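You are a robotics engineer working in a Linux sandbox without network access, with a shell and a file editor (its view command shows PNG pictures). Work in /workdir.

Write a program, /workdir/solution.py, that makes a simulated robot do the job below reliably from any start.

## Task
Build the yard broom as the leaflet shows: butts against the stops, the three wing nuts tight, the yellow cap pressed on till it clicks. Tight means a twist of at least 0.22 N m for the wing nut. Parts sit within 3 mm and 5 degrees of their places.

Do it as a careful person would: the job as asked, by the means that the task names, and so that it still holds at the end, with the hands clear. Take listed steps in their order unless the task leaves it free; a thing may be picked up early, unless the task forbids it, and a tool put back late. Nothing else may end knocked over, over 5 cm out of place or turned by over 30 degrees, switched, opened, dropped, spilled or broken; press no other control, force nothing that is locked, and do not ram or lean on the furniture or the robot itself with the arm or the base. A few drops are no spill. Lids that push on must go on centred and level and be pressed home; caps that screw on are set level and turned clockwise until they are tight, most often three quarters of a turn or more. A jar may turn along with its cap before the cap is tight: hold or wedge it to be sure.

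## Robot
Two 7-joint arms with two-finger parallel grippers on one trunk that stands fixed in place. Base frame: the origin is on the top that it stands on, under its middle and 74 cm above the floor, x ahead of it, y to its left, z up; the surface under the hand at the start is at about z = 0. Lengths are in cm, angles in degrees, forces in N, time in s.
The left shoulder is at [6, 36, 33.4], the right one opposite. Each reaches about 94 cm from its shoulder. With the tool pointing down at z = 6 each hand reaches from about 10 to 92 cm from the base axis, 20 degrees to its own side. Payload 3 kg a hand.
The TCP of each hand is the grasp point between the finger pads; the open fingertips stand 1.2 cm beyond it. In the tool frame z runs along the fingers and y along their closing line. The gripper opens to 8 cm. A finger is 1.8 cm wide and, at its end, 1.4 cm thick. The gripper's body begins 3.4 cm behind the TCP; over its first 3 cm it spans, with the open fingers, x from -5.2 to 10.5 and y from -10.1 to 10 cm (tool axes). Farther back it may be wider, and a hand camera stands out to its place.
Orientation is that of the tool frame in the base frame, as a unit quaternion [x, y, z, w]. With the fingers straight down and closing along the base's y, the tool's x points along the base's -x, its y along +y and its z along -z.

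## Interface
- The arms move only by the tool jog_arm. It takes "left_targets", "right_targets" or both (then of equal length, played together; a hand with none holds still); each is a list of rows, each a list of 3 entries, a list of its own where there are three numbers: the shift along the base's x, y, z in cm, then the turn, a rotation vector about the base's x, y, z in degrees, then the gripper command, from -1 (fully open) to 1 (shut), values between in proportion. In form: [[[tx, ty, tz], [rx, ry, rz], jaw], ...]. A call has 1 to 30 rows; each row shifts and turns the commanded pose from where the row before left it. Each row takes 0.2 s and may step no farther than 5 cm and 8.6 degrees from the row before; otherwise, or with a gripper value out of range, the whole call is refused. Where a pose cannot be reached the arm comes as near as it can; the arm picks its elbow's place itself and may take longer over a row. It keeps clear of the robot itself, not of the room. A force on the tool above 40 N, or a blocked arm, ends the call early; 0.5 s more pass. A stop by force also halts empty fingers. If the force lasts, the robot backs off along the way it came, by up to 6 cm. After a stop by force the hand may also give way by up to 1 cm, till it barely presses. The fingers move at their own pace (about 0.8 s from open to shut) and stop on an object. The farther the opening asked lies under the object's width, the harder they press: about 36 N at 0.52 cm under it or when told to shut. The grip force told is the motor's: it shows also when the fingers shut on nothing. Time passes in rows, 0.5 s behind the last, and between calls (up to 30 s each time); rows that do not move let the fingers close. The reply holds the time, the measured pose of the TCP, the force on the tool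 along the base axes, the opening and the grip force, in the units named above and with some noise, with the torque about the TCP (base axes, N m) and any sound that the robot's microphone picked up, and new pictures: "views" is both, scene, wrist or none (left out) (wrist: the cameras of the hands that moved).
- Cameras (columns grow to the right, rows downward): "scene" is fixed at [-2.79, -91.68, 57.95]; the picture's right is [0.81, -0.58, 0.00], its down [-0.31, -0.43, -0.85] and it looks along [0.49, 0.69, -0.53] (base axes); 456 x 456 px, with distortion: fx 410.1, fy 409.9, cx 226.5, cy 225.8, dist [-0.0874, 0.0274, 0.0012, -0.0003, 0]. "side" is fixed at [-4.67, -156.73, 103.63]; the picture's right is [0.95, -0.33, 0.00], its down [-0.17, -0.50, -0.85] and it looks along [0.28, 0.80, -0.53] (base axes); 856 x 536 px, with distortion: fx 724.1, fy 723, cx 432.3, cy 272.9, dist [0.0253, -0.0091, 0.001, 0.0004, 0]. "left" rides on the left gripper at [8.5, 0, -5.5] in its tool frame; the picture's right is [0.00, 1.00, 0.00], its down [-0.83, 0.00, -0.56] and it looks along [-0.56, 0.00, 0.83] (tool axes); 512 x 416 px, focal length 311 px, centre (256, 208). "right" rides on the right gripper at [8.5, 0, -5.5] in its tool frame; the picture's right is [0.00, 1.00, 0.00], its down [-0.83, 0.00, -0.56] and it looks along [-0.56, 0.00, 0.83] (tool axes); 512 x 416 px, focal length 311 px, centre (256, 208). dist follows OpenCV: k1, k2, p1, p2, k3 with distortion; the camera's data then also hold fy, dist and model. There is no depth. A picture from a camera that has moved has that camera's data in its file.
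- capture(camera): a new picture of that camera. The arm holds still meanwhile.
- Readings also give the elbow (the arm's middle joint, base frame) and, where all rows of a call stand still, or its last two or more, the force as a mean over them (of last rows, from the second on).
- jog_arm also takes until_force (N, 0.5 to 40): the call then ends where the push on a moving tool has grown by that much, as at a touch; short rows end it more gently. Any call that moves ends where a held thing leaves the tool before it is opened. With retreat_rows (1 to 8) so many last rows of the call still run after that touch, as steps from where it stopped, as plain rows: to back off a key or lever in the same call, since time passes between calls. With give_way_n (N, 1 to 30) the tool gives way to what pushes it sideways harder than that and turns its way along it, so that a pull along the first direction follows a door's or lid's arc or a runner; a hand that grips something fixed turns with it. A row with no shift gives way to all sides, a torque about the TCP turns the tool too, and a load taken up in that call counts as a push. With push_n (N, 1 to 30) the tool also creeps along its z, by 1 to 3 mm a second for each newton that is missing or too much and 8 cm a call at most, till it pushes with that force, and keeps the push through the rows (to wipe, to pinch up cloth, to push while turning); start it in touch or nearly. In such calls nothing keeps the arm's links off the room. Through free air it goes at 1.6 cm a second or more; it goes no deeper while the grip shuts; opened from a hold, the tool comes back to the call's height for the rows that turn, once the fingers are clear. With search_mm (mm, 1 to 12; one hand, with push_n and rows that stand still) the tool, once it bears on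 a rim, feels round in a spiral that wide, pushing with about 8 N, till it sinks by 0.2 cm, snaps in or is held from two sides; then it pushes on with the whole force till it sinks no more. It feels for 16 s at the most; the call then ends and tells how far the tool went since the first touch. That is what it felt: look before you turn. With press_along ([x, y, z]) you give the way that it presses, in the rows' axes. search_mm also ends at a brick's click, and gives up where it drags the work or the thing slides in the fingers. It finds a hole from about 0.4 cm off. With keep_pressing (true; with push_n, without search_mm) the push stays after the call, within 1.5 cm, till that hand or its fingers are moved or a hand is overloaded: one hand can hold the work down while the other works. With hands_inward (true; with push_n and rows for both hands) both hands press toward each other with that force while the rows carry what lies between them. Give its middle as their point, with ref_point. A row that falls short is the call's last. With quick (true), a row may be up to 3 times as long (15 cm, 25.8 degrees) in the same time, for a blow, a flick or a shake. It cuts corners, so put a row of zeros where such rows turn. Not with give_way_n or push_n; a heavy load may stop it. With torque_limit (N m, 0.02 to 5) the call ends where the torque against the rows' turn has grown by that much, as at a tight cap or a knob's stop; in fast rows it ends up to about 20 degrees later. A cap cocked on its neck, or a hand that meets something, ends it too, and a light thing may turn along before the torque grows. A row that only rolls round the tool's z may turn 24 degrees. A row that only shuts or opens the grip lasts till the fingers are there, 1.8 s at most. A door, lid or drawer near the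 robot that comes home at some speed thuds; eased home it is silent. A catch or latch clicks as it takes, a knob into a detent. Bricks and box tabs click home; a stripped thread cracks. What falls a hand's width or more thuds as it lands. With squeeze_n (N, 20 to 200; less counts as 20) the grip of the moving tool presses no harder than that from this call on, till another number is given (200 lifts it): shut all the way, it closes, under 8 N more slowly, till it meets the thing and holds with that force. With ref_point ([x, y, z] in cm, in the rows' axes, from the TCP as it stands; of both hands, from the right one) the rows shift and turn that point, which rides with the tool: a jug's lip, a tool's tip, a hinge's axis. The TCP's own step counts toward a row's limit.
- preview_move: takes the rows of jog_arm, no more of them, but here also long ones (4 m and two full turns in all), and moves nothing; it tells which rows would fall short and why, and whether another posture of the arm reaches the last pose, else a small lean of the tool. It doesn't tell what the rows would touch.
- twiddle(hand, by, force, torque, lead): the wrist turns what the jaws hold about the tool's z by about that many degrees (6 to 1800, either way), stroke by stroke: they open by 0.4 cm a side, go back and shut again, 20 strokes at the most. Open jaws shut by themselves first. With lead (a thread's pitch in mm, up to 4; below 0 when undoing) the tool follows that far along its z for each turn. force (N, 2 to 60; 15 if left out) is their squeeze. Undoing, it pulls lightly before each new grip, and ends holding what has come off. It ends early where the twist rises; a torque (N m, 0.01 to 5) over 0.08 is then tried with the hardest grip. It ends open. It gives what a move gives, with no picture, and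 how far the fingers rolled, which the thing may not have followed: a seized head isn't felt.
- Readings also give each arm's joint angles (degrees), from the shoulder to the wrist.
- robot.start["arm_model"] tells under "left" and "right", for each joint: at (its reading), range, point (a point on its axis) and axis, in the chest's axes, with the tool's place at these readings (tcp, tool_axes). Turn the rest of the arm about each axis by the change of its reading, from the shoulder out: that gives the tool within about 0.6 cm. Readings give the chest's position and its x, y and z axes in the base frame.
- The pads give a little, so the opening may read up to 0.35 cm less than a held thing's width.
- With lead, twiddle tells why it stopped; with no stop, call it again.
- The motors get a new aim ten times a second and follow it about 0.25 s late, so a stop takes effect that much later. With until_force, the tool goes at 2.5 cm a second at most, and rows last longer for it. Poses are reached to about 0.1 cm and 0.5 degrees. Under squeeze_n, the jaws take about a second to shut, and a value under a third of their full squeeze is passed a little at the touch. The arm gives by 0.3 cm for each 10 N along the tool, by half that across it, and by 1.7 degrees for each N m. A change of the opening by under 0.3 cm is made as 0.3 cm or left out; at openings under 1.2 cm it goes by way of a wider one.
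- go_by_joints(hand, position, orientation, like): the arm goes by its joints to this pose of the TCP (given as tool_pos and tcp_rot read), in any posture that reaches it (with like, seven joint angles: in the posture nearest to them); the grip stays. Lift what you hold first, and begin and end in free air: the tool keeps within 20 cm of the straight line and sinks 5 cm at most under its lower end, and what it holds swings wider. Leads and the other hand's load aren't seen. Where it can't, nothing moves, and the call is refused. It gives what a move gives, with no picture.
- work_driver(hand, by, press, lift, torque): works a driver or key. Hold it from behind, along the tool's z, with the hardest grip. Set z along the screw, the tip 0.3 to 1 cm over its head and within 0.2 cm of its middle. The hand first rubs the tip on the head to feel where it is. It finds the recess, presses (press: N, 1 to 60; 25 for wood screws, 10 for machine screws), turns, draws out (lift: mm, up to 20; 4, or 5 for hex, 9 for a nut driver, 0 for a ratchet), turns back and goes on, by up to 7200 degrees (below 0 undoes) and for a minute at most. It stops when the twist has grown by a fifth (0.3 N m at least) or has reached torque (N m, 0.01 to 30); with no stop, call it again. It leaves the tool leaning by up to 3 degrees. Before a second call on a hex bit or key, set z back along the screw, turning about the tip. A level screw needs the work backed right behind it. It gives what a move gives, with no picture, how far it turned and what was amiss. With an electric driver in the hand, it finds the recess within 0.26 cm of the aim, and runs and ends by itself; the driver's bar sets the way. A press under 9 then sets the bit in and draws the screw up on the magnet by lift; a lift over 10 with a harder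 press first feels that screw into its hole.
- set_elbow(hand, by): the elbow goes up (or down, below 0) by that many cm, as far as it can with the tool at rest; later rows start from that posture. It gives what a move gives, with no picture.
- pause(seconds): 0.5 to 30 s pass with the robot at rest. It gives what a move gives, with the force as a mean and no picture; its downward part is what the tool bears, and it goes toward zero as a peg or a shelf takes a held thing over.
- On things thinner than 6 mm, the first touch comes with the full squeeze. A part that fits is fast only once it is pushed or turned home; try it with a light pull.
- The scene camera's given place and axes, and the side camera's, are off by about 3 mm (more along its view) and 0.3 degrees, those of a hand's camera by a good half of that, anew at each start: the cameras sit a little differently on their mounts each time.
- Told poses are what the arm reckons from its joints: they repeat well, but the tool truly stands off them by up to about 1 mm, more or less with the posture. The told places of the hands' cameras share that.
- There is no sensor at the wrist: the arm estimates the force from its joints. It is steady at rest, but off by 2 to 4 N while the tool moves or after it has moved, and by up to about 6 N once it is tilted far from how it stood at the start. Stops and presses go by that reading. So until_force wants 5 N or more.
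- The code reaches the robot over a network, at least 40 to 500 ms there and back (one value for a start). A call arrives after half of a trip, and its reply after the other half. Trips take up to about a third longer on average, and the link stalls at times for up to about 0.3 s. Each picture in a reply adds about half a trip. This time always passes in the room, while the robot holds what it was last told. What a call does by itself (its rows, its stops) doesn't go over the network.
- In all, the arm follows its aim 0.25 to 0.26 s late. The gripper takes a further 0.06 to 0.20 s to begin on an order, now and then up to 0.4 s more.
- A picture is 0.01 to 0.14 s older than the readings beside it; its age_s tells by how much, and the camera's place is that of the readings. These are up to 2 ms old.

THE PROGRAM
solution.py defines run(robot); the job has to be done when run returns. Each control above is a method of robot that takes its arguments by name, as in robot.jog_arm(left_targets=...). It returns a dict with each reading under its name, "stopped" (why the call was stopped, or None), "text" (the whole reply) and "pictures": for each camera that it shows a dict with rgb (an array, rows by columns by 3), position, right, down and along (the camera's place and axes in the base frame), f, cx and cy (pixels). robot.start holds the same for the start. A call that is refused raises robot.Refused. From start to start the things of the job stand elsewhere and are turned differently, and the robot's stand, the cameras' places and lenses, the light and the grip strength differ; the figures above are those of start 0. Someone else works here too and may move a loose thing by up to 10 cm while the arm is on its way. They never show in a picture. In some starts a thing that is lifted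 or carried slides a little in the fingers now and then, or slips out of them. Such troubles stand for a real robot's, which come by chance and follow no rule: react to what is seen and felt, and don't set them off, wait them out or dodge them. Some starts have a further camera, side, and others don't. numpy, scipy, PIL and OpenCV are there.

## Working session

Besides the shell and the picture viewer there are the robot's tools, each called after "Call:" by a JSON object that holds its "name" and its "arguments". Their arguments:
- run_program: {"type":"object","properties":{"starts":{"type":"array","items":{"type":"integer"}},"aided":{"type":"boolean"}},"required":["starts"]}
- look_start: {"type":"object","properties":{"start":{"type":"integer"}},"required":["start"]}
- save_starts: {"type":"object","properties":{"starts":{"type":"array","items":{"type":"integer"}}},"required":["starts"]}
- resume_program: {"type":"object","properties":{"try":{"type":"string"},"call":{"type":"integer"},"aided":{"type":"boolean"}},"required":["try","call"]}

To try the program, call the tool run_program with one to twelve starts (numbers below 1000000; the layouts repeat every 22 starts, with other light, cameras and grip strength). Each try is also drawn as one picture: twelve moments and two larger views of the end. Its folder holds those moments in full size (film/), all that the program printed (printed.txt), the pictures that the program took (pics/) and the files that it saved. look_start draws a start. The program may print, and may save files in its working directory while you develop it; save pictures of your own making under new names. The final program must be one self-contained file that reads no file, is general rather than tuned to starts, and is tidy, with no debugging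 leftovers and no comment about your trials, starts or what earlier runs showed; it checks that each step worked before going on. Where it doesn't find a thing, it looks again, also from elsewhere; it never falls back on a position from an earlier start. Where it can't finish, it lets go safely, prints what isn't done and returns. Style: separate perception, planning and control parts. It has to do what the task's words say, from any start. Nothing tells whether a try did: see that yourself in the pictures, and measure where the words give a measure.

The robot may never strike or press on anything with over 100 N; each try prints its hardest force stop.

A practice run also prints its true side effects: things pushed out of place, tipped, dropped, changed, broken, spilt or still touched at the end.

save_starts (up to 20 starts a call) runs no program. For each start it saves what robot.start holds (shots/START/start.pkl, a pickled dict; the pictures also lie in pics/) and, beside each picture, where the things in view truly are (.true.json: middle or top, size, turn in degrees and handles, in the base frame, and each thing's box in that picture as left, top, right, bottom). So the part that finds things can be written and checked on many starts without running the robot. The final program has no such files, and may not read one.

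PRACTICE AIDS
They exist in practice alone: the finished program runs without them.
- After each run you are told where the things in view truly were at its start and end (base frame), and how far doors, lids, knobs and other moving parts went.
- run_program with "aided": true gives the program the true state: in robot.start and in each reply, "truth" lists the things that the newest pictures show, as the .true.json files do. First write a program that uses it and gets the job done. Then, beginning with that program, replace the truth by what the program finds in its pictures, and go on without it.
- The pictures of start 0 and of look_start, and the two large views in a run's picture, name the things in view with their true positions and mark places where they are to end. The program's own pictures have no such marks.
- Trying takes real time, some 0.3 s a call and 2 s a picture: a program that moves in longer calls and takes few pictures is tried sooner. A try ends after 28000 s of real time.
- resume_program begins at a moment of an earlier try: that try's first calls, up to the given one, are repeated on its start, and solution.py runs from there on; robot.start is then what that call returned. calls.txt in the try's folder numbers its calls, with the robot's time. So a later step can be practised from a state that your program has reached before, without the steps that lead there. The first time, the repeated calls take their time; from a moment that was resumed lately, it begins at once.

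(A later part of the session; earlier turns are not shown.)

```bash
cd /workdir; cat src/p70*.py
```

```text
# ======================================================================================
# The job
# ======================================================================================

# Half turns that bring a started nut near its washer, and the twist (N m) that it is tightened with.
RUN_DOWN, TWIST = 9, 0.45
# The pushes that are tried in turn on a part that is not yet home.
PRESSES = (22, 30, 38)


class Job(Handler):
    """The steps of the leaflet."""

    def __init__(self, robot):
        super().__init__(robot)
        self.butts_home = self.tight = self.finished = False

    def take_stock(self):
        """Find the fixtures and all the parts."""
        shop, views = self.shop, []
        left, right = (hand.tool.p[1] for hand in self.hands)
        for shift in (0, -5, 4):
            views += self.survey(survey_tour(left, right, shift))
            trays, leaflets, bundles = find_trays(views), find_leaflets(views), find_bundles(views)
            if trays and leaflets and len(bundles) > 4:
                break
        else:
            raise Trouble("the work place is not to be recognised")
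        shop.furnish(trays[0], leaflets[0], find_wall(views, trays[0].p[1] + 35),
                     np.median([pose(BUNDLE_LENGTH * EX)[1] for pose in bundles]))
        shop.parts += [Thing(WASHER, trays[0] @ Pose(rest)) for rest in WASHERS_ON_TRAY]
        for kind, count, _ in sorted(STEPS, key=lambda step: step[0] is NUT):
            for pose in itertools.islice(self.sightings(kind, views, []), count - len(shop.all(kind))):
                shop.parts.append(Thing(kind, pose))
            while len(shop.all(kind)) < count:
                shop.parts.append(Thing(kind, next(self.search(kind, trays[0].p))))
        for t in shop.parts + shop.fixtures: log('stock', t.kind.name, fp(t.pose))
        dump_shop(shop)
        shop.choose_site()

    def place_shell(self, way):
        self.transfer(way)
        shell = way.thing
        off = self.shop.site.inv() @ shell.pose
        if np.linalg.norm(off.p) > 1.0 or abs(off.yaw) > 3.0:
            raise Trouble("the shell is not where the broom is to be built")
        shell.seat = way.seat
        self.shop.set_site(shell.pose)

    def butt_gaps(self, hand=None):
        """How far each bundle in the shell is from its stop. One that a look from right above misses counts as lost."""
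        gaps = dict.fromkeys(self.shop.fitted(BUNDLE))

        def measure(point, height):
            view = self.look_down(point, height, hand)
            self.sight_broom(view)
            gaps.update({bundle: butt_gap(bundle.pose, view) for bundle, gap in gaps.items() if gap is None})
            log('SEATS', [None if o is None else round(float(o), 2) for o in gaps.values()])

        measure(np.mean([bundle.pose(2.5 * EX) for bundle in gaps], axis=0), 22)
        for bundle in gaps:
            if gaps[bundle] is None:
                measure(bundle.pose(4 * EX), 19)
                bundle.lost = gaps[bundle] is None
        if None in gaps.values():
            raise Trouble("a bundle does not lie in its groove")
        return list(gaps.values())

    def lay_bundle(self, way):
        """Drop a bundle into its groove, a little short of the stop; the fingers stay above its neighbours."""
        hand = self.take(way)
        release = way.target @ Pose((0.5, 0, 0.95), turn(-3 * EY))
        self.bring(hand, raised(hand.placing(release), 5))
        self.check_load(hand)
        hand.move(raised(hand.placing(release), 1.5))
        hand.settle(raised(hand.placing(release), 1.5))
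        hand.sink(hand.placing(release)[2], step=0.5)
        self.leave(hand, way, hand.width + 0.9)
        self.butts_home = False
        self.butt_gaps(hand)

    def leave(self, hand, way, opening):
        """Let a thing go in its seat."""
        hand.open(opening)
        way.thing.seat, way.thing.pose = way.seat, self.shop.site @ way.seat
        hand.withdraw()

    def close_gaps(self):
        """Slide the shell under the bundles till all the butts are against the stops."""
        shop, shell, hand = self.shop, self.shop.one(SHELL), None
        for _ in range(3):
            gap = max(self.butt_gaps(hand))
            if gap < 0.15:
                self.butts_home = True
                return
            picks = shop.picks(shell, shell.pose, without=[thing for thing in shop.parts if thing.seat])
            if not picks:
                break
            arm, grasp = min(picks, key=lambda pick: pick[1].cost)
            hand = self.hand(arm)
            self.seize(hand, shell, grasp)
            start = hand.tool.p
            hand.feel(-(gap + 0.3) * shell.pose.R[:, 0], 15, 0.2)
            hand.open(grasp.opening)
            shop.set_site(shell.pose.shifted((hand.tool.p - start) * (1, 1, 0)))
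            hand.withdraw()
        raise Trouble("the butts do not come up to the stops")

    def thread(self, way):
        """Put the bar, the handle or the cover on its studs."""
        shop, thing, seat, hand = self.shop, way.thing, way.seat, self.hand(way.arm)
        studs = {BAR.name: STUDS[:2], HANDLE.name: STUDS[2:], COVER.name: STUDS}[thing.kind.name]
        rise = STUD_TOP - lowest(moved(seat, balls(thing.kind.solids)))
        holes = seat.inv()(studs + (STUD_TOP - rise) * EZ)
        hand.opening = 8.0
        self.bring(hand, raised(way.arm.stance(way.target @ way.grasp.tool), rise + 4))
        self.sight_broom(hand.look())
        self.take(way)

        def over(height):
            return hand.placing((shop.site @ seat).shifted(height * EZ))

        self.bring(hand, over(rise + 2.0))
        self.check_load(hand)
        for _ in range(4):
            hand.move(over(rise + 0.5))
            self.check_load(hand)
            hand.settle(over(rise + 0.35), 0.045, hand.held(holes))
            if not hand.sink(over(rise - 1.0)[2], step=0.15) and self.check_load(hand) < 1.5:
                break
            hand.move(raised(hand.stance, 2.0))
        else:
            raise Trouble(f"the {thing.kind.name} does not go on its studs")
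        hand.sink(over(0)[2], step=0.2)
        log('seated', (shop.site.inv() @ thing.pose).p)
        self.leave(hand, way, hand.width + 1.0)
        if not self.refit(thing, hand.look()) or not lies_at(thing.kind, thing.pose, shop.site @ seat):
            thing.seat, thing.lost = None, True
            raise Trouble(f"the {thing.kind.name} does not sit on its studs")
        log('off', fp((shop.site @ seat).inv() @ thing.pose))
        thing.pose = shop.site @ seat

    def sight_stud(self, hand, seat, yaw):
        """Where a stud stands, as this hand sees it from straight above, and that view. Its washer marks it best."""
        shop = self.shop
        self.bring_to_any(hand, [backed(np.r_[shop.site(seat.p)[:2], STUD_TOP, yaw + spin, 0, 0], 6.0, -6.3)
                                 for spin in (0, -45, 45, -90, -135, -180)])
        view = hand.look()
        self.sight_broom(view)
        ringed = all(np.linalg.norm(free.p - seat.p) > 1.0 for free in shop.free_seats(WASHER))
        point = shop.site(seat.p) if ringed else np.r_[shop.site(seat.p)[:2], STUD_TOP]
        fit = fit_from_above(ring_shape if ringed else stud_shape, point, view)
        log('stud', fit.pose.p - point, round(fit.share, 2), round(fit.ends, 2))
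        return (fit.pose.p if fit.share > 0.55 else point)[:2], view

    def start_on_stud(self, way, yaw):
        """Take a washer or a nut, and slip it over the end of its stud."""
        hand, underside = self.take(way), way.thing.kind.solids[0].low[2]
        for attempt in range(4):
            spot, _ = self.sight_stud(hand, way.seat, yaw)

            def over(height):
                axes = turn(wrap(yaw - hand.stance[3]) * EZ) @ rests_level(0)(hand.load.pose).R
                return hand.placing(Pose((*spot, STUD_TOP - underside + height), axes))

            hand.move(raised(over(1.0), 2.0), over(1.0))
            self.check_load(hand)
            hand.settle(over(0.3), 0.04, [hand.held.p])
            hand.sink(over(-0.9)[2], 7.0, 0.1)
            if hand.tool.p[2] > over(-0.5)[2]:
                hand.jog([hand.row()] * 2, push_n=5, **({"search_mm": 3} if attempt else {}))
            log('depth', hand.tool.p[2] - over(0)[2])
            if hand.tool.p[2] < over(-0.5)[2]:
                return hand
            hand.move(raised(hand.stance, 1.5))
        raise Trouble(f"the {way.thing.kind.name} does not go on its stud")

    def fit_washer(self, way):
        hand, washer = self.start_on_stud(way, way.arm.stance(way.target @ way.grasp.tool)[3]), way.thing
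        self.leave(hand, way, way.grasp.opening)
        fit = fit_from_above(ring_shape, washer.pose.p, hand.look())
        log('ring', fit.pose.p - washer.pose.p, fit.share)
        if fit.share < 0.45 or np.linalg.norm(fit.pose.p - washer.pose.p) > 0.6:
            washer.lost = True
            raise Trouble("the washer does not lie on its stud")

    def grip_nut(self, hand, nut, stance):
        """Shut the fingers on the boss of a nut that is on its stud."""
        hand.move(stance)
        hand.settle(stance, 0.08)
        hand.shut()
        if not hand.grips(2 * BOSS_RADIUS):
            nut.lost = hand.width < 2 * BOSS_RADIUS
            raise Trouble("the fingers missed the wing nut on its stud")

    def come_to_nut(self, hand, nut):
        """Look how a nut stands on its stud, and take it with room for a stroke; tell the stance for that."""
        middle, hand.opening = hand.arm.mid_yaw(nut.pose.p), WING_CLEARANCE
        spot, view = self.sight_stud(hand, nut.seat, middle + 45)
        yaw = middle + 60 + wrap(wing_yaw((*spot, nut.seat.p[2]), view) - middle - 60, 180)
        stance = np.r_[spot, nut.seat.p[2] + NUT_GRIP, yaw, 0, 0]
        self.travel(hand, raised(stance, LIFT + 1), [stance])
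        self.grip_nut(hand, nut, stance)
        return stance

    def swing_back(self, hand, nut, stance):
        """Let the nut go, and take it again half a turn back."""
        hand.opening, hand.load = WING_CLEARANCE, None
        hand.jog([hand.row()] + [hand.row(spin=22.5 * EZ)] * 8)
        self.grip_nut(hand, nut, np.r_[stance[:3], hand.stance[3], 0, 0])

    def fit_nut(self, way):
        hand, nut = self.start_on_stud(way, way.arm.mid_yaw(way.target.p) + 90), way.thing
        nut.seat = way.seat
        log('nut starts at', nut.pose.p[2])
        self.run_down(hand, nut, np.r_[nut.pose.p[:2], nut.seat.p[2] + NUT_GRIP])

    def resume_nut(self, nut):
        hand = self.hand((self.shop.turners(nut.seat) or self.shop.team()[1:])[0])
        self.run_down(hand, nut, self.come_to_nut(hand, nut))

    def run_down(self, hand, nut, stance):
        """Run the nut in the fingers down till just over its washer. Tight before the others are down, it would tip the cover."""
        while not nut.home:
            resists = hand.stroke(15, **({"torque_limit": 0.35} if nut.half_turns else {"push_n": 5}))
            nut.home, nut.half_turns = resists and nut.half_turns > 0 or nut.half_turns >= RUN_DOWN, nut.half_turns + 1
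            if not nut.home:
                self.swing_back(hand, nut, stance)
        hand.open(WING_CLEARANCE)
        nut.pose = self.shop.site @ nut.seat
        hand.withdraw()

    def hold_broom(self, kind):
        """Take hold of the broom by its cover, its handle or its grip; tell the hand."""
        arm, grasp = self.shop.steadying(kind)
        self.seize(self.hand(arm), self.shop.one(kind), grasp)
        if kind is COVER:
            self.shop.set_site(rests_level(0)(self.shop.one(COVER).pose))
        self.together = True
        return self.hand(arm)

    def slide_back(self, way):
        """Slide the broom along the table to where it was to be built."""
        shop, hand = self.shop, self.hand(way.arm)
        self.seize(hand, way.thing, way.grasp)
        held = hand.tool.inv() @ rests_level(0)(way.thing.pose)
        goal = hand.arm.stance(shop.planned @ held.inv())
        hand.jog(hand.rows([goal], 1.0, 2.5)[:30], until_force=20)
        shop.set_site(rests_level(0)(hand.tool @ held))
        shop.planned = shop.site
        hand.open(way.grasp.opening)
        hand.withdraw()

    def follow_holder(self, hand):
        """The hand that holds the head gives way to the pushes of this one, and the broom goes with it."""
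        holder = self.other(hand)
        before = holder.tool.p
        holder.read(max(hand.reply, holder.reply, key=lambda reply: reply["clock"]))
        self.shop.set_site(self.shop.site.shifted((holder.tool.p - before) * (1, 1, 0)))

    def straighten(self):
        """The handle has play in its channel: swing it into line with the head. Tell whether it is."""
        shop = self.shop
        for attempt in range(4):
            view = self.look_down(shop.site(9 * EX), 34)
            self.sight_broom(view)
            askew = handle_swing(shop.site, view)
            log('ASKEW', askew)
            shop.swing_handle(askew)
            if abs(askew) < 0.5 or attempt == 3:
                return abs(askew) < 0.5
            self.hold_broom(COVER)
            hand = self.hold_broom(GRIP if shop.fitted(GRIP) else HANDLE)
            arm = (hand.tool.p - shop.site(STUDS[2])) * (1, 1, 0)
            hand.push(np.cross(EZ, arm) * -np.radians(askew) * (0.7 + 0.15 * attempt), 15, 0.15)
            hand.jog([hand.row()] * 2)
            self.free_hands()

    def turn_tight(self, hand, nut):
        """Turn a nut till it resists; tell how far the hand turned for that."""
        stance = self.come_to_nut(hand, nut)
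        for strokes in range(2 * RUN_DOWN):
            if hand.stroke(7, torque_limit=TWIST):
                break
            self.swing_back(hand, nut, stance)
        else:
            raise Trouble("a wing nut does not grow tight")
        log('tight after', strokes, stance[3] - hand.stance[3], hand.moment, hand.width, fp(self.shop.site))
        turned = stance[3] - hand.stance[3] + 180 * strokes
        hand.open(WING_CLEARANCE)
        hand.withdraw()
        return turned

    def tighten(self):
        """Go round the nuts till none gives. The fingers of the other hand stand either side of the handle, lest the broom turn.

        The fingers slip round a tight nut by some 35 degrees, till they meet its wings.
        """
        shop = self.shop
        self.straighten()
        arm, grasp = shop.straddling()
        self.reach_for(self.hand(arm), shop.one(HANDLE), grasp)
        hand, self.together = self.other(self.hand(arm)), True
        nuts = sorted(shop.fitted(NUT), key=lambda nut: -nut.seat.p[0])
        for lap in range(5):
            if max([self.turn_tight(hand, nut) for nut in nuts]) < 70 and lap:
                self.tight = True
                return self.free_hands()
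        raise Trouble("the wing nuts do not stay tight")

    def sight_spigot(self, view):
        handle = self.shop.one(HANDLE)
        fit = fit_spigot(handle.pose, view)
        log('spigot', fp(handle.pose @ Pose(HANDLE_LENGTH * EX)), '->', fp(fit.pose @ Pose(HANDLE_LENGTH * EX)), round(fit.share, 2), round(fit.ends, 2), 'in head', fp(self.shop.site.inv() @ fit.pose))
        if fit.share > 0.5:
            self.shop.correct(handle, fit.pose)
        return fit.share > 0.5

    def before_spigot(self, hand, distance, height=0.0):
        """The stance that holds the load in line with the handle, its mouth this far from the handle's end."""
        handle = self.shop.one(HANDLE).pose
        axes = tool_pose((0, 0, 0), handle.yaw).R @ hand.held.R
        axes = swing(axes[:, 0], handle.R[:, 0]) @ axes
        return hand.placing(Pose(handle((HANDLE_LENGTH + distance) * EX) + height * EZ, axes))

    def line_up(self, hand):
        """Bring the mouth of the load just before the handle's end, after seeing both in one picture."""
        self.follow_holder(hand)
        for distance, height in ((1.2, 3.5), (2.2, 4.5), (1.2, 5.5)):
            hand.move(self.before_spigot(hand, distance, height))
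            if self.sight_spigot(hand.look()):
                break
        self.check_load(hand)
        hand.settle(self.before_spigot(hand, 0.6, 0.6), 0.06, [hand.held.p])
        hand.sink(self.before_spigot(hand, 0.6)[2])

    def push_on(self, way):
        """Push the grip or the cap onto the handle while the other hand holds the head."""
        thing, handle = way.thing, self.shop.one(HANDLE)
        hand = self.take(way)
        self.bring(hand, self.before_spigot(hand, 1.2, 4.0))
        self.together = True
        self.hold_broom(COVER)

        def depth():
            return HANDLE_LENGTH - handle.pose.inv()(thing.pose.p)[0]

        for _ in range(4):
            self.line_up(hand)
            inward, hand.clicked = -handle.pose.R[:, 0], False
            if hand.feel(1.5 * inward, 8.0, 0.1):
                log('blocked', depth(), hand.reply['text'][-300:]); hand.look()
            if depth() < 0.5:
                hand.jog([hand.row()] * 2, push_n=12, search_mm=3, press_along=inward.tolist())
                log('searched', depth(), hand.reply['text'][-400:]); hand.look()
            if depth() > 0.5:
                break
            hand.move(hand.stance + np.r_[-2.0 * inward, 0, 0, 0])
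        else:
            raise Trouble(f"the {thing.kind.name} does not go on the handle")
        thing.seat = way.seat
        length = HANDLE_LENGTH - along_handle(thing.kind)
        hand.feel((length + 0.2 - depth()) * inward, 10, 0.45)
        if thing.kind is GRIP:
            hand.push((length + 1.0 - depth()) * inward, 20, 0.15)
        log('pushed', length - depth(), hand.force, hand.reply.get('heard'))
        hand.open(way.grasp.opening)
        hand.withdraw()
        self.press_home(hand, thing)

    def way_to_go(self, hand, thing):
        """How far the grip or the cap is from home."""
        handle = self.shop.one(HANDLE)
        self.follow_holder(hand)
        view = self.look_down(handle.pose(30 * EX), 20, hand)
        left = grip_gap(handle.pose, view) if thing.kind is GRIP and self.sight_spigot(view) else -np.inf
        seat = handle.pose @ Pose(along_handle(thing.kind) * EX)
        if left < -0.5:
            fit = fit_on_handle(thing.kind.shape, seat, view)
            log('on handle', thing.kind.name, fp(seat.inv() @ fit.pose), round(fit.share, 2), round(fit.ends, 2))
            if fit.share < 0.4 or np.linalg.norm(seat.inv()(fit.pose.p)[1:]) > 0.7:
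                thing.seat, thing.lost = None, True
                raise Trouble(f"the {thing.kind.name} is not on the handle")
            left = seat.inv()(fit.pose.p)[0]
        log('to go', thing.kind.name, left)
        self.shop.correct(thing, seat @ Pose(left * EX))
        return left

    def press_home(self, hand, thing):
        """Press the grip till it is seen to be home, the cap till it clicks; ever harder, the other hand holding the head."""
        if not self.together:
            self.hold_broom(COVER)
        for force in (*PRESSES, None):
            left = self.way_to_go(hand, thing)
            if thing.kind is CAP and not (force or hand.clicked) and left < 0.5:
                print("The cap is pressed home as hard as can be, but no click was heard.")
                hand.clicked = True
            thing.home = left < 0.25 if thing.kind is GRIP else hand.clicked
            if thing.home:
                return self.free_hands()
            if force:
                (self.press_grip if thing.kind is GRIP else self.press_cap)(hand, thing, left, force)
        raise Trouble(f"the {thing.kind.name} does not go home")

    def press_grip(self, hand, grip, left, force):
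        self.seize(hand, grip, grip_grasps(grip.pose)[0])
        hand.push(-(left + force / 15) * grip.pose.R[:, 0], force, 0.45)
        hand.open(hand.width + 1.5)
        hand.withdraw()

    def press_cap(self, hand, cap, left, force):
        """The cap would slide in the fingers, so the shut fingers push on its loop. Both arms give under the push."""
        hand.opening, inward = 0.0, -cap.pose.R[:, 0] * (1, 1, 0)
        start = hand.arm.stance(tool_pose((*cap.pose((CAP_LENGTH + 1.5) * EX)[:2], FINGERTIP + 0.6), cap.pose.yaw))
        self.travel(hand, raised(start, LIFT + 1), [start])
        hand.settle(raised(start, LIFT), 0.1)
        if hand.sink(start[2], 8.0, 0.5):
            raise Trouble("the fingers met something behind the cap")
        hand.push((left + 0.7 + force / 14) * inward, force, 0.1)
        log('pressed', force, hand.tool.p - start[:3], hand.force, hand.reply.get('heard'))
        hand.move(start)
        hand.withdraw()

    def finish(self):
        if not self.straighten():
            print("The handle stays a little out of line with the head.")
        self.finished = True

    def advance(self):
        """Do the next thing that the job calls for."""
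        shop = self.shop
        if not shop.site:
            return self.take_stock()
        if not shop.loose(BUNDLE) and not self.butts_home:
            return self.close_gaps()
        way = shop.way_back()
        if way:
            return self.slide_back(way)
        for thing in self.started():
            return self.resume_nut(thing) if thing.kind is NUT else self.press_home(self.hand(shop.team()[0]), thing)
        if not shop.loose(NUT) and not self.tight:
            return self.tighten()
        if not shop.loose(CAP):
            return self.finish()
        way = shop.next_move()
        log('NEXT', way.thing.kind.name, way.arm.side, 'IN' if way.seat else 'aside' if way.grasp.opening else 'DRAG', way.arm.stance(way.thing.pose @ way.grasp.tool), way.arm.stance(way.target @ way.grasp.tool), fp(way.target))
        fit = {SHELL.name: self.place_shell, BUNDLE.name: self.lay_bundle, WASHER.name: self.fit_washer,
               NUT.name: self.fit_nut, GRIP.name: self.push_on, CAP.name: self.push_on}.get(way.thing.kind.name, self.thread)
        return fit(way) if way.seat else self.transfer(way)

    def recover(self):
        """Whatever went wrong may have jolted the bundles, so they are checked anew while they show."""
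        super().recover()
        shop = self.shop
        if not shop.fitted(BAR) and shop.site and not shop.in_the_way(moved(shop.site, balls(HEAD_ROOM.solids)), 0.0):
            self.butts_home = False

    def started(self):
        """The parts that are on the broom but have yet to be brought home."""
        return [thing for kind in (NUT, GRIP, CAP) for thing in self.shop.fitted(kind) if not thing.home]

    def progress(self):
        return sum(bool(thing.seat) + thing.home for thing in self.shop.parts) + bool(self.shop.site) + self.butts_home + self.tight

    def undone(self):
        """What remains to be done, in words."""
        counts = [(count - len(self.shop.fitted(kind)), kind.name) for kind, count, _ in STEPS]
        return ([f"{count} {name} to fit" for count, name in counts if count]
                + [f"a {thing.kind.name} to bring home" for thing in self.started()]
                + ["butts to bring to the stops"] * (not self.butts_home) + ["wing nuts to tighten"] * (not self.tight)
                + ["handle to set straight"] * (not self.finished))

    def work(self, until=lambda: False):
        """Go on till the job is done, setting things right after each trouble. Give up where nothing comes of that."""
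        best, steps, troubles, troubled = 0, 0, 0, False
        while self.undone() and not until():
            try:
                if troubled:
                    self.recover()
                troubled = False
                self.advance()
            except (Trouble, self.robot.Refused) as trouble:
                log('TROUBLE', trouble); traceback.print_exc(file=_log)
                troubled, troubles = True, troubles + 1
                if troubles >= MOST_TROUBLES:
                    raise Trouble(str(trouble))
            steps += 1
            if self.progress() > best:
                best, steps, troubles = self.progress(), 0, 0
                self.shop.refused.clear()
                checkpoint(self)
            elif steps > MOST_MOVES / 2:
                raise Trouble("moving things about leads nowhere")


def run(robot):
    job = Job(robot)
    try:
        job.work()
    except Trouble as trouble:
        print(f"Stopped: {trouble}.")
    job.stand_down()
    print(f"Not done: {', '.join(job.undone())}." if job.undone() else "The broom is built.")
```

```bash
cd /workdir; cat src/p60*.py; cat src/p50*.py
```

```text
class Handler:
    """Finds, takes, carries and sets down things with both hands, and checks each of these."""

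    def __init__(self, robot):
        start = robot.start
        arms = [Arm(side, start["arm_model"][side], start["chest position"]) for side in ("left", "right")]
        self.robot, self.hands, self.shop = robot, [Hand(robot, arm) for arm in arms], Workshop(arms)
        self.together = False

    def hand(self, arm):
        return self.hands[self.shop.arms.index(arm)]

    def other(self, hand):
        return self.hands[1 - self.hands.index(hand)]

    def travel(self, hand, goal, then=()):
        """Bring a hand to a stance by a clear route, from which it can also go on through those of then."""
        load = moved(hand.held, balls(hand.load.kind.solids)) if hand.load else None
        other = self.other(hand)
        routes = self.shop.routes(hand.arm, hand.stance, goal, hand.opening, load, self.shop.obstacles(hand.load),
                                  other.arm.barrier(other.stance))
        for route in itertools.islice(routes, 8):
            if hand.reaches([*route, *then]):
                hand.follow(route, 3.5 if hand.load else 4.8)
                return
        self.shop.refused.append((hand.arm, [goal, *then][-1]))
        raise NoWay(f"the {hand.side} hand has no clear way")

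    def park(self, hand):
        if np.linalg.norm(hand.tool.p - hand.arm.parking[:3]) > 2.0:
            self.travel(hand, hand.arm.parking)

    def bring(self, hand, goal, then=()):
        """Travel, with the other hand out of the way unless the two work together."""
        if not self.together:
            self.park(self.other(hand))
        self.travel(hand, goal, then)

    def bring_to_any(self, hand, goals):
        for goal in goals:
            with contextlib.suppress(NoWay):
                return self.bring(hand, goal)
        raise NoWay(f"the {hand.side} hand has no clear way")

    def survey(self, tour):
        """Pictures of the table from high up, as near these places as the arms get, with the cameras calibrated."""
        pictures = {hand: [] for hand in self.hands}
        for side, x, y, pitch, roll in tour:
            hand = self.hands[side]
            with contextlib.suppress(Trouble):
                hand.follow([np.array([x, y, 36, 0, pitch, roll], float)], 4.8)
            if pitch < -20:
                pictures[hand].append(hand.picture())
        for hand in self.hands:
            calibrate(hand.camera, pictures[hand], hand.width)
        return [View(picture, hand.camera, hand.width) for hand in self.hands for picture in pictures[hand]]

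    def look_down(self, point, height, hand=None):
        """A view from as nearly over a point, and at this height, as can be had: by this hand, or else by either."""
        for z, shift in itertools.product(sorted({height, 22, 28}, key=lambda z: abs(z - height)), (0, -5, 5, -9)):
            eye = np.array([point[0] + shift, point[1], z])
            for each in [hand] if hand else sorted(self.hands, key=lambda h: abs(np.linalg.norm(eye - h.arm.shoulder) - 48)):
                each.opening = 8.0
                with contextlib.suppress(NoWay):
                    self.bring_to_any(each, self.shop.viewpoints(each.arm, eye, each.stance)[:3])
                    return each.look()
        raise NoWay("no hand can look there")

    def sightings(self, kind, views, examined, near=None):
        """The poses at which these views show things of a kind that are not yet accounted for.

        Washers and nuts show only as specks from afar, so each new speck gets a close look, the nearest first.
        """
        shop = self.shop
        if kind not in SMALL_PARTS:
            yield from (pose for pose in kind.find(views) if shop.is_new(kind, pose))
            return
        spots = find_specks(views, shop.vacant) + find_blots(views, shop.one(COVER).pose)
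        for spot in spots if near is None else sorted(spots, key=lambda spot: np.linalg.norm(spot - near)):
            if shop.is_new(kind, Pose(spot)) and all(np.linalg.norm((spot - other)[:2]) > 2.0 for other in examined):
                examined.append(spot)
                with contextlib.suppress(NoWay):
                    view = self.look_down(spot, 17)
                    fits = [kind.find(spot, floor, [view]) for floor in shop.floors(spot)]
                    log('speck', spot, [(fp(fit.pose), round(fit.share, 2)) for fit in fits])
                    yield from (pose for pose in good(fits, 0.6 if kind is WASHER else 0.5)[:1] if shop.is_new(kind, pose))

    def search(self, kind, near):
        """What might be a thing that is looked for: over a place, round about that, and then all over the table."""
        about = [near + 12 * level(yaw) for yaw in (90, 270, 0, 180)]
        far = sorted(self.shop.lookouts(), key=lambda spot: np.linalg.norm(spot - near[:2]))
        views, examined = [], []
        for point, height in [(near, 24)] * (kind in SMALL_PARTS) + [(point, 36) for point in [near, *about, *far]]:
            with contextlib.suppress(NoWay):
                views.append(self.look_down(point, height))
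                yield from self.sightings(kind, views[-3:], examined, near)
        raise Trouble(f"a {kind.name} is not to be found")

    def gauge(self, thing):
        """Measure, from two sides, the height and the tilt of a thing that lies on top of others."""
        aside = 6 * (thing.pose.R[:, 0] + thing.pose.R[:, 1])
        with contextlib.suppress(NoWay):
            views = [self.look_down(thing.middle + side * aside, 28) for side in (1, -1)]
            fit = fit_fallen(thing.kind.shape, thing.pose, views, middle_of(thing.kind))
            log('gauged', fp(thing.pose), '->', fp(fit.pose), round(fit.share, 2))
            if fit.share > 0.35:
                thing.pose = fit.pose

    def find_again(self, thing):
        """Find a thing that is lost. It may lie on top of others, or have fallen into a seat."""
        shop, kind = self.shop, thing.kind
        before = thing.pose = kind.rest(thing.pose)
        thing.seat, thing.lost = None, True
        try:
            for pose in self.search(kind, thing.middle):
                log('found', kind.name, fp(pose))
                reversed_ = kind is GRIP and pose.R[:, 0] @ before.R[:, 0] < 0 and not is_upright(pose, 0)
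                thing.pose = half_turned(pose, GRIP_LENGTH) if reversed_ else pose
                if (kind not in (*SMALL_PARTS, CAP) and not is_upright(pose, 0)
                        and (lowest(thing.body) > 0.3 or not is_level(pose) or shop.obstacles(thing).near(thing.body, -0.2))):
                    self.gauge(thing)
                if shop.is_new(kind, thing.pose):
                    break
                thing.pose = before
        except Trouble:
            thing.pose = before
            raise
        thing.roll *= np.linalg.norm(thing.pose.p - before.p) < 1.0
        thing.seat, thing.lost = shop.seat_at(kind, thing.pose), False
        if thing.seat:
            thing.pose = shop.site @ thing.seat
        else:
            thing.home, thing.half_turns = False, 0

    def refit(self, thing, view):
        """Correct a thing's pose from a close view; tell whether it is still there."""
        fit = fit_again(thing.kind, thing.pose, self.shop.floors(thing.middle), view)
        log('refit', thing.kind.name, fp(thing.pose), '->', fp(fit.pose), round(fit.share, 2), round(fit.ends, 2))
        there = fit.share > (0.35 if thing.kind is COVER and thing.seat else 0.45)
        if there:
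            thing.pose = fit.pose
        return there

    def top_view(self, hand, thing):
        """A view of a thing from where the hand is or, if that is too slanting to measure by, from above."""
        if unit((hand.tool @ CAMERA_MOUNT).p - thing.middle)[2] < 0.6 and not is_upright(thing.pose, 0):
            with contextlib.suppress(NoWay):
                return self.look_down(thing.middle, 17, hand)
        return hand.look()

    def confirm(self, thing, view):
        if not self.refit(thing, view):
            thing.lost = True
            raise Trouble(f"the {thing.kind.name} is not where it was")

    def reach_for(self, hand, thing, grasp):
        """Look at a thing from close by, and bring the fingers down to their place on it."""
        hand.opening, before = grasp.opening, thing.pose
        goal = hand.arm.stance(thing.pose @ grasp.tool)
        self.bring(hand, backed(goal, HOVER, grasp.peek), [backed(goal, HOVER), goal])
        if grasp.opening:
            view = self.top_view(hand, thing) if abs(goal[4]) > 15 else hand.look()
            self.confirm(thing, view)
            if thing.kind is HANDLE and grasp.peek:
                thing.pose, thing.roll = on_its_hole(thing.pose, view)
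                log('ROLL', thing.roll)
                if abs(thing.roll) > MOST_ROLL:
                    thing.lost = True
                    raise Trouble("the hole of the handle does not face up")
        body = moved(thing.pose @ grasp.tool, gripper_balls(round(grasp.opening, 1)))
        if thing.pose.R[:, 2] @ before.R[:, 2] < 0.97 or not thing.seat and self.shop.obstacles(thing).near(body, -0.1):
            raise Trouble(f"the {thing.kind.name} does not lie as it did")
        hand.opening, goal = grasp.opening, hand.arm.stance(thing.pose @ grasp.tool)
        along = stance_axes(goal)[:, 2]
        if abs(goal[4] - hand.stance[4]) > 5 or abs(goal[3] - hand.stance[3]) > 10:
            self.travel(hand, backed(goal, HOVER), [goal])
        hand.move(backed(goal, HOVER), backed(goal, LIFT))
        hand.settle(backed(goal, LIFT), 0.06 if thing.kind in SMALL_PARTS else 0.12)
        depth = hand.tool.p[2] - goal[2] + grasp.touch * (0.4 if grasp.opening else 1.0)
        met = hand.feel(along * depth / -along[2], 8.0, 0.5 if grasp.opening else 0.15)
        if met and hand.tool.p[2] > goal[2] + (0.3 if grasp.opening else 1.0):
            self.fail_at(hand, thing, f"the fingers met something over the {thing.kind.name}")

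    def fail_at(self, hand, thing, message):
        """Give up this way of getting at a thing, and have the thing looked for anew."""
        self.shop.refused.append((hand.arm, hand.stance))
        thing.lost = not thing.seat
        raise Trouble(message)

    def seize(self, hand, thing, grasp):
        self.reach_for(hand, thing, grasp)
        hand.shut()
        log('width', hand.width, 'expected', grasp.width)
        if not hand.grips(grasp.width):
            self.fail_at(hand, thing, f"the fingers missed the {thing.kind.name}")

    def take(self, way):
        thing, hand, grasp = way.thing, self.hand(way.arm), way.grasp
        self.seize(hand, thing, grasp)
        hand.grasp, hand.source = grasp, thing.pose
        off = (hand.tool.inv() @ thing.pose @ grasp.tool).p
        hand.hold(thing, grasp.tool.inv().shifted(off * (1, 0, 1)) @ Pose(R=turn(thing.roll * bool(grasp.peek) * EX)))
        hand.seen = hand.held
        if thing.kind is BUNDLE and grasp.peek:
            hand.seen = self.see_load(hand)
        hand.withdraw()
        return hand

    def see_load(self, hand):
        """How the load sits in the fingers, by the hand's camera."""
        kind = hand.load.kind
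        slack = (0.5, 0.05, 0.15, {HANDLE.name: 8, COVER.name: 2}.get(kind.name, 0.3), 1.0 if kind is BUNDLE else 3.0, 0.5)
        view = hand.look()
        fit = max((fit_pose(kind.shape, hand.load.pose.shifted(shift * hand.tool.R[:, 0]), [view], slack,
                            (9, 6, 4, 3, 2, 1.5), hand.tool) for shift in (0, 0.25, -0.25, 0.5, -0.5, 0.8, -0.8)),
                  key=lambda fit: fit.share + 0.3 * fit.ends - 0.25 * np.linalg.norm((hand.tool @ hand.seen).p - fit.pose.p))
        held = hand.tool.inv() @ fit.pose
        change = held @ hand.held.inv()
        log('in hand', kind.name, change.p, turn_vector(change.R), round(fit.share, 2), round(fit.ends, 2))
        if fit.share < 0.3 or not hand.grips(hand.grasp.width):
            raise Trouble(f"the {kind.name} is not in the fingers as it was taken")
        return held

    def check_load(self, hand):
        """Allow for what the load has slid in the fingers; tell by how much it has turned.

        One picture does not tell which way a small part has slid, so that has to be put back and taken anew.
        """
        seen = self.see_load(hand)
        change = seen @ hand.seen.inv()
        turned = np.linalg.norm(turn_vector(change.R))
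        if hand.load.kind not in SMALL_PARTS:
            hand.seen = seen
            hand.hold(hand.load, change @ hand.held)
        elif np.linalg.norm(seen.p - hand.seen.p) > 0.25 or turned > 6.0:
            raise Trouble(f"the {hand.load.kind.name} has slid in the fingers")
        return turned

    def set_down(self, hand, target, resting):
        """Let the load go at a target, and see whether it has come to rest as foreseen."""
        thing, goal = hand.load, hand.arm.stance(target @ hand.grasp.tool)
        self.bring(hand, backed(raised(goal, LIFT), HOVER - LIFT), [goal])
        hand.move(raised(goal, LIFT), raised(goal, 1.5), step=2.5)
        hand.sink(goal[2])
        hand.open(hand.grasp.opening)
        thing.pose = resting
        hand.move(backed(hand.stance, LIFT), backed(hand.stance, HOVER), step=2.5)
        if not self.refit(thing, self.top_view(hand, thing)):
            self.find_again(thing)

    def drag(self, way):
        """Pull a thing along under the shut fingers, and see where it has got to."""
        thing, hand, shift = way.thing, self.hand(way.arm), way.target.p - way.thing.pose.p
        self.reach_for(hand, thing, way.grasp)
        self.shop.refused.append((hand.arm, hand.stance))
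        thing.pose, thing.lost, thing.roll = way.target, True, 0.0
        hand.jog([hand.row(shift / 15)] * 15, push_n=6)
        hand.withdraw()
        self.find_again(thing)

    def transfer(self, way):
        if way.grasp.opening:
            self.set_down(self.take(way), way.target, way.thing.kind.rest(way.target))
        else:
            self.drag(way)

    def free_hands(self):
        """Put back what the hands hold, unless it is in its seat, and draw them off."""
        self.together = False
        for hand in self.hands:
            hand.jog([hand.row()])
            if hand.load and (hand.load.seat or not hand.grips(hand.grasp.width)):
                hand.load.lost, hand.load = not hand.load.seat, None
            if not hand.load and hand.opening < hand.width + 0.3:
                hand.open(min(hand.width + 1.2, 8.0))
            if hand.tool.p[2] < 12:
                hand.withdraw()
        for hand in self.hands:
            if hand.load:
                self.set_down(hand, hand.source, hand.source)

    def find_broom(self):
        """Look for the broom's head round where it was."""
        head = self.shop.head()
        view = self.look_down(head.middle, 36)
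        poses = [head.pose @ Pose.flat(0, 0, 0, yaw) for yaw in range(-21, 22, 3)]
        head.pose, = search_pose(head.kind.shape, poses, [view], level_shifts(10.5, 0.3), 2.5)
        self.sight_broom(view)

    def sight_broom(self, view):
        head = self.shop.head()
        self.confirm(head, view)
        self.shop.set_site(rests_level(0)(head.pose))

    def recover(self):
        """Free the hands and find what was lost. Parts that are fast in the broom are found with it."""
        self.free_hands()
        fast = [t for t in self.shop.parts if t.lost and t.seat and t.kind not in (BUNDLE, *SMALL_PARTS)]
        if fast and self.shop.fitted(BUNDLE):
            self.find_broom()
            for thing in fast:
                thing.lost = False
        lost = [thing for thing in self.shop.parts if thing.lost]
        for thing in lost:
            thing.seat = None
        for thing in lost:
            self.find_again(thing)

    def stand_down(self):
        """Leave nothing in the hands, and take them out of the way. What cannot be put back is lowered where it is."""
        with contextlib.suppress(Trouble, self.robot.Refused):
            self.free_hands()
        for hand in self.hands:
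            with contextlib.suppress(Trouble, self.robot.Refused):
                if hand.load:
                    hand.sink(hand.tool.p[2] - lowest(hand.load.body))
                    hand.open(hand.grasp.opening)
                    hand.withdraw()
                if hand.arm.parking is not None:
                    self.park(hand)


# ======================================================================================
# Control
# ======================================================================================

class Hand:
    """One arm with its gripper and its camera. It keeps the last readings and knows its load."""

    def __init__(self, robot, arm):
        self.robot, self.arm, self.side = robot, arm, arm.side
        self.camera = Camera()
        self.bias = np.zeros(3)
        self.opening = 8.0
        self.load = self.held = self.seen = self.grasp = self.source = None
        self.clicked = False
        self.read(robot.start)

    def read(self, reply):
        mine = {key[len(self.side) + 1:]: value for key, value in reply.items() if key.startswith(self.side)}
        self.tool = Pose(mine["tool_pos"] + self.bias, Rotation.from_quat(mine["tcp_rot"]).as_matrix())
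        self.width, self.force, self.moment = mine["width"], np.array(mine["wrist_force"]), np.array(mine["moment"])
        self.stopped, self.reply = reply["stopped"], reply
        self.clicked |= any(sound in str(reply.get("heard")) for sound in ("click", "snap"))
        if self.load:
            self.load.pose = self.tool @ self.held

    @property
    def stance(self):
        return self.arm.stance(self.tool)

    def path(self, stances, step=4.5, angle=8.0):
        """The stances, a row apart, that lead from where the tool is through these."""
        path = [self.stance]
        for stance in stances:
            path.extend(between(path[-1], stance, step, angle))
        return path[1:]

    def rows(self, stances, step=4.9, angle=8.5):
        poses = [stance_pose(stance) for stance in [self.stance, *self.path(stances, step, angle)]]
        return [self.row(b.p - a.p, turn_vector(b.R @ a.R.T)) for a, b in zip(poses, poses[1:])]

    def row(self, shift=(0, 0, 0), spin=(0, 0, 0)):
        return [[float(x) for x in shift], [float(x) for x in spin], float(np.clip(1 - self.opening / 4, -1, 1))]

    def jog(self, rows, **options):
        self.read(self.robot.jog_arm(**{self.side + "_targets": rows}, **options))
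        if self.load and "left the tool" in str(self.stopped):
            raise Trouble(f"the {self.load.kind.name} slipped out of the fingers")

    def reaches(self, stances):
        """Ask the robot whether the arm gets through these stances."""
        reply = self.robot.preview_move(**{self.side + "_targets": self.rows(stances, 40.0, 40.0)[:30]})
        return not reply.get(self.side + " hand would fall short")

    def square(self):
        """The elbow drifts sideways as the arm moves about; bring it back while the tool stays."""
        joints, elbow = self.reply[self.side + "_joint angles"], self.reply[self.side + "_elbow"]
        if abs(joints[2]) > (3 if elbow[1] > self.arm.wall - 19 else 22) and self.tool.p[2] > 7.0:
            with contextlib.suppress(self.robot.Refused):
                self.read(self.robot.go_by_joints(
                    hand=self.side, position=self.reply[self.side + "_tool_pos"],
                    orientation=self.reply[self.side + "_tcp_rot"],
                    like=[float(angle) for angle in self.arm.squared(self.stance, joints)]))

    def move(self, *stances, step=4.5):
        """Go a short way through free air."""
        self.jog(self.rows(stances, step)[:30])
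        if self.stopped or np.linalg.norm(stances[-1][:3] - self.tool.p) > 1.0:
            raise Trouble(f"the {self.side} arm was held up: {self.stopped or 'out of reach'}")

    def follow(self, route, step):
        """Go a long way; beside a wall in short legs, so that the elbow cannot drift into it."""
        path, size = self.path(route, step), 3 if self.arm.cramped else 26
        for first in range(0, len(path), size):
            self.square()
            self.move(*path[first:first + size], step=4.9)
        self.square()

    def settle(self, stance, within=0.12, points=((0, 0, 0),)):
        """Bring these points of the tool right over their places at a stance.

        The joints stick in small steps, so the tool is lifted a little and comes down anew till it is there.
        """
        goal = stance_pose(stance)
        for attempt in range(16):
            if np.linalg.norm((goal(points) - self.tool(points)) * (1, 1, 0.3), axis=1).max() < within + 0.003 * attempt:
                return
            self.jog([self.row(goal.p - self.tool.p + 0.8 * EZ, turn_vector(goal.R @ self.tool.R.T)), self.row()]
                     + [self.row(-drop * EZ) for drop in (0.4, 0.25, 0.15)])

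    def push(self, shift, force, step):
        """Shift the tool slowly, and at last more slowly, till it pushes with this force; tell whether it came to that."""
        length = np.linalg.norm(shift)
        slow = min(length, 0.6)
        counts = (int(np.clip(np.ceil((length - slow) / step), 0, 24)), int(np.clip(np.ceil(slow / min(step, 0.15)), 1, 6)))
        self.jog([self.row(unit(shift) * part / count) for part, count in zip((length - slow, slow), counts)
                  for _ in range(count)], until_force=force)
        return bool(self.stopped)

    def feel(self, shift, force=6.0, step=0.3):
        """Shift the tool till something is met; tell whether it was. The force reading wavers, so a touch must repeat."""
        goal, met = self.tool.p + shift, np.inf
        for _ in range(4):
            left = (goal - self.tool.p) @ unit(shift)
            if not self.push(left * unit(shift), force, step if met == np.inf else 0.15):
                return False
            left = (goal - self.tool.p) @ unit(shift)
            if left < 0.15 or met - left < 0.15:
                break
            met = left
        return True

    def sink(self, height, force=6.0, step=0.3):
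        return self.feel((height - self.tool.p[2]) * EZ, force, step)

    def stroke(self, step, **options):
        """Turn the upright tool clockwise about itself, as far as the wrist goes with ease; tell whether it was stopped."""
        angle = min(self.arm.mid_yaw(self.tool.p) - 90 - self.stance[3], -step)
        count = min(int(np.ceil(-angle / step - 0.1)), 30)
        self.jog([self.row(spin=angle / count * EZ)] * count, **options)
        return bool(self.stopped)

    def open(self, opening):
        self.opening, self.load = opening, None
        self.jog([self.row()])

    def shut(self):
        self.opening = 0.0
        self.jog([self.row()])

    def hold(self, thing, held):
        self.load, self.held = thing, held
        thing.pose = self.tool @ held

    def placing(self, pose):
        """The stance that puts the load at this pose."""
        return self.arm.stance(pose @ self.held.inv())

    def grips(self, width):
        return -0.55 < self.width - width < 0.35

    def withdraw(self):
        """Straight up from among the things, then back along the tool as far as the arm goes."""
        up = raised(self.stance, LIFT)
        self.jog(self.rows([up, backed(up, HOVER - LIFT)], 2.5))
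        if self.stopped:
            raise Trouble(f"the {self.side} arm was held up: {self.stopped}")

    def picture(self):
        self.jog([self.row()], views="wrist")
        return self.reply["pictures"][self.side]

    def look(self):
        """Take a picture, and from now on count the tool's place as that picture does."""
        view = View(self.picture(), self.camera, self.width)
        self.bias += view.tool.p - self.tool.p
        self.read(self.reply)
        return view
```

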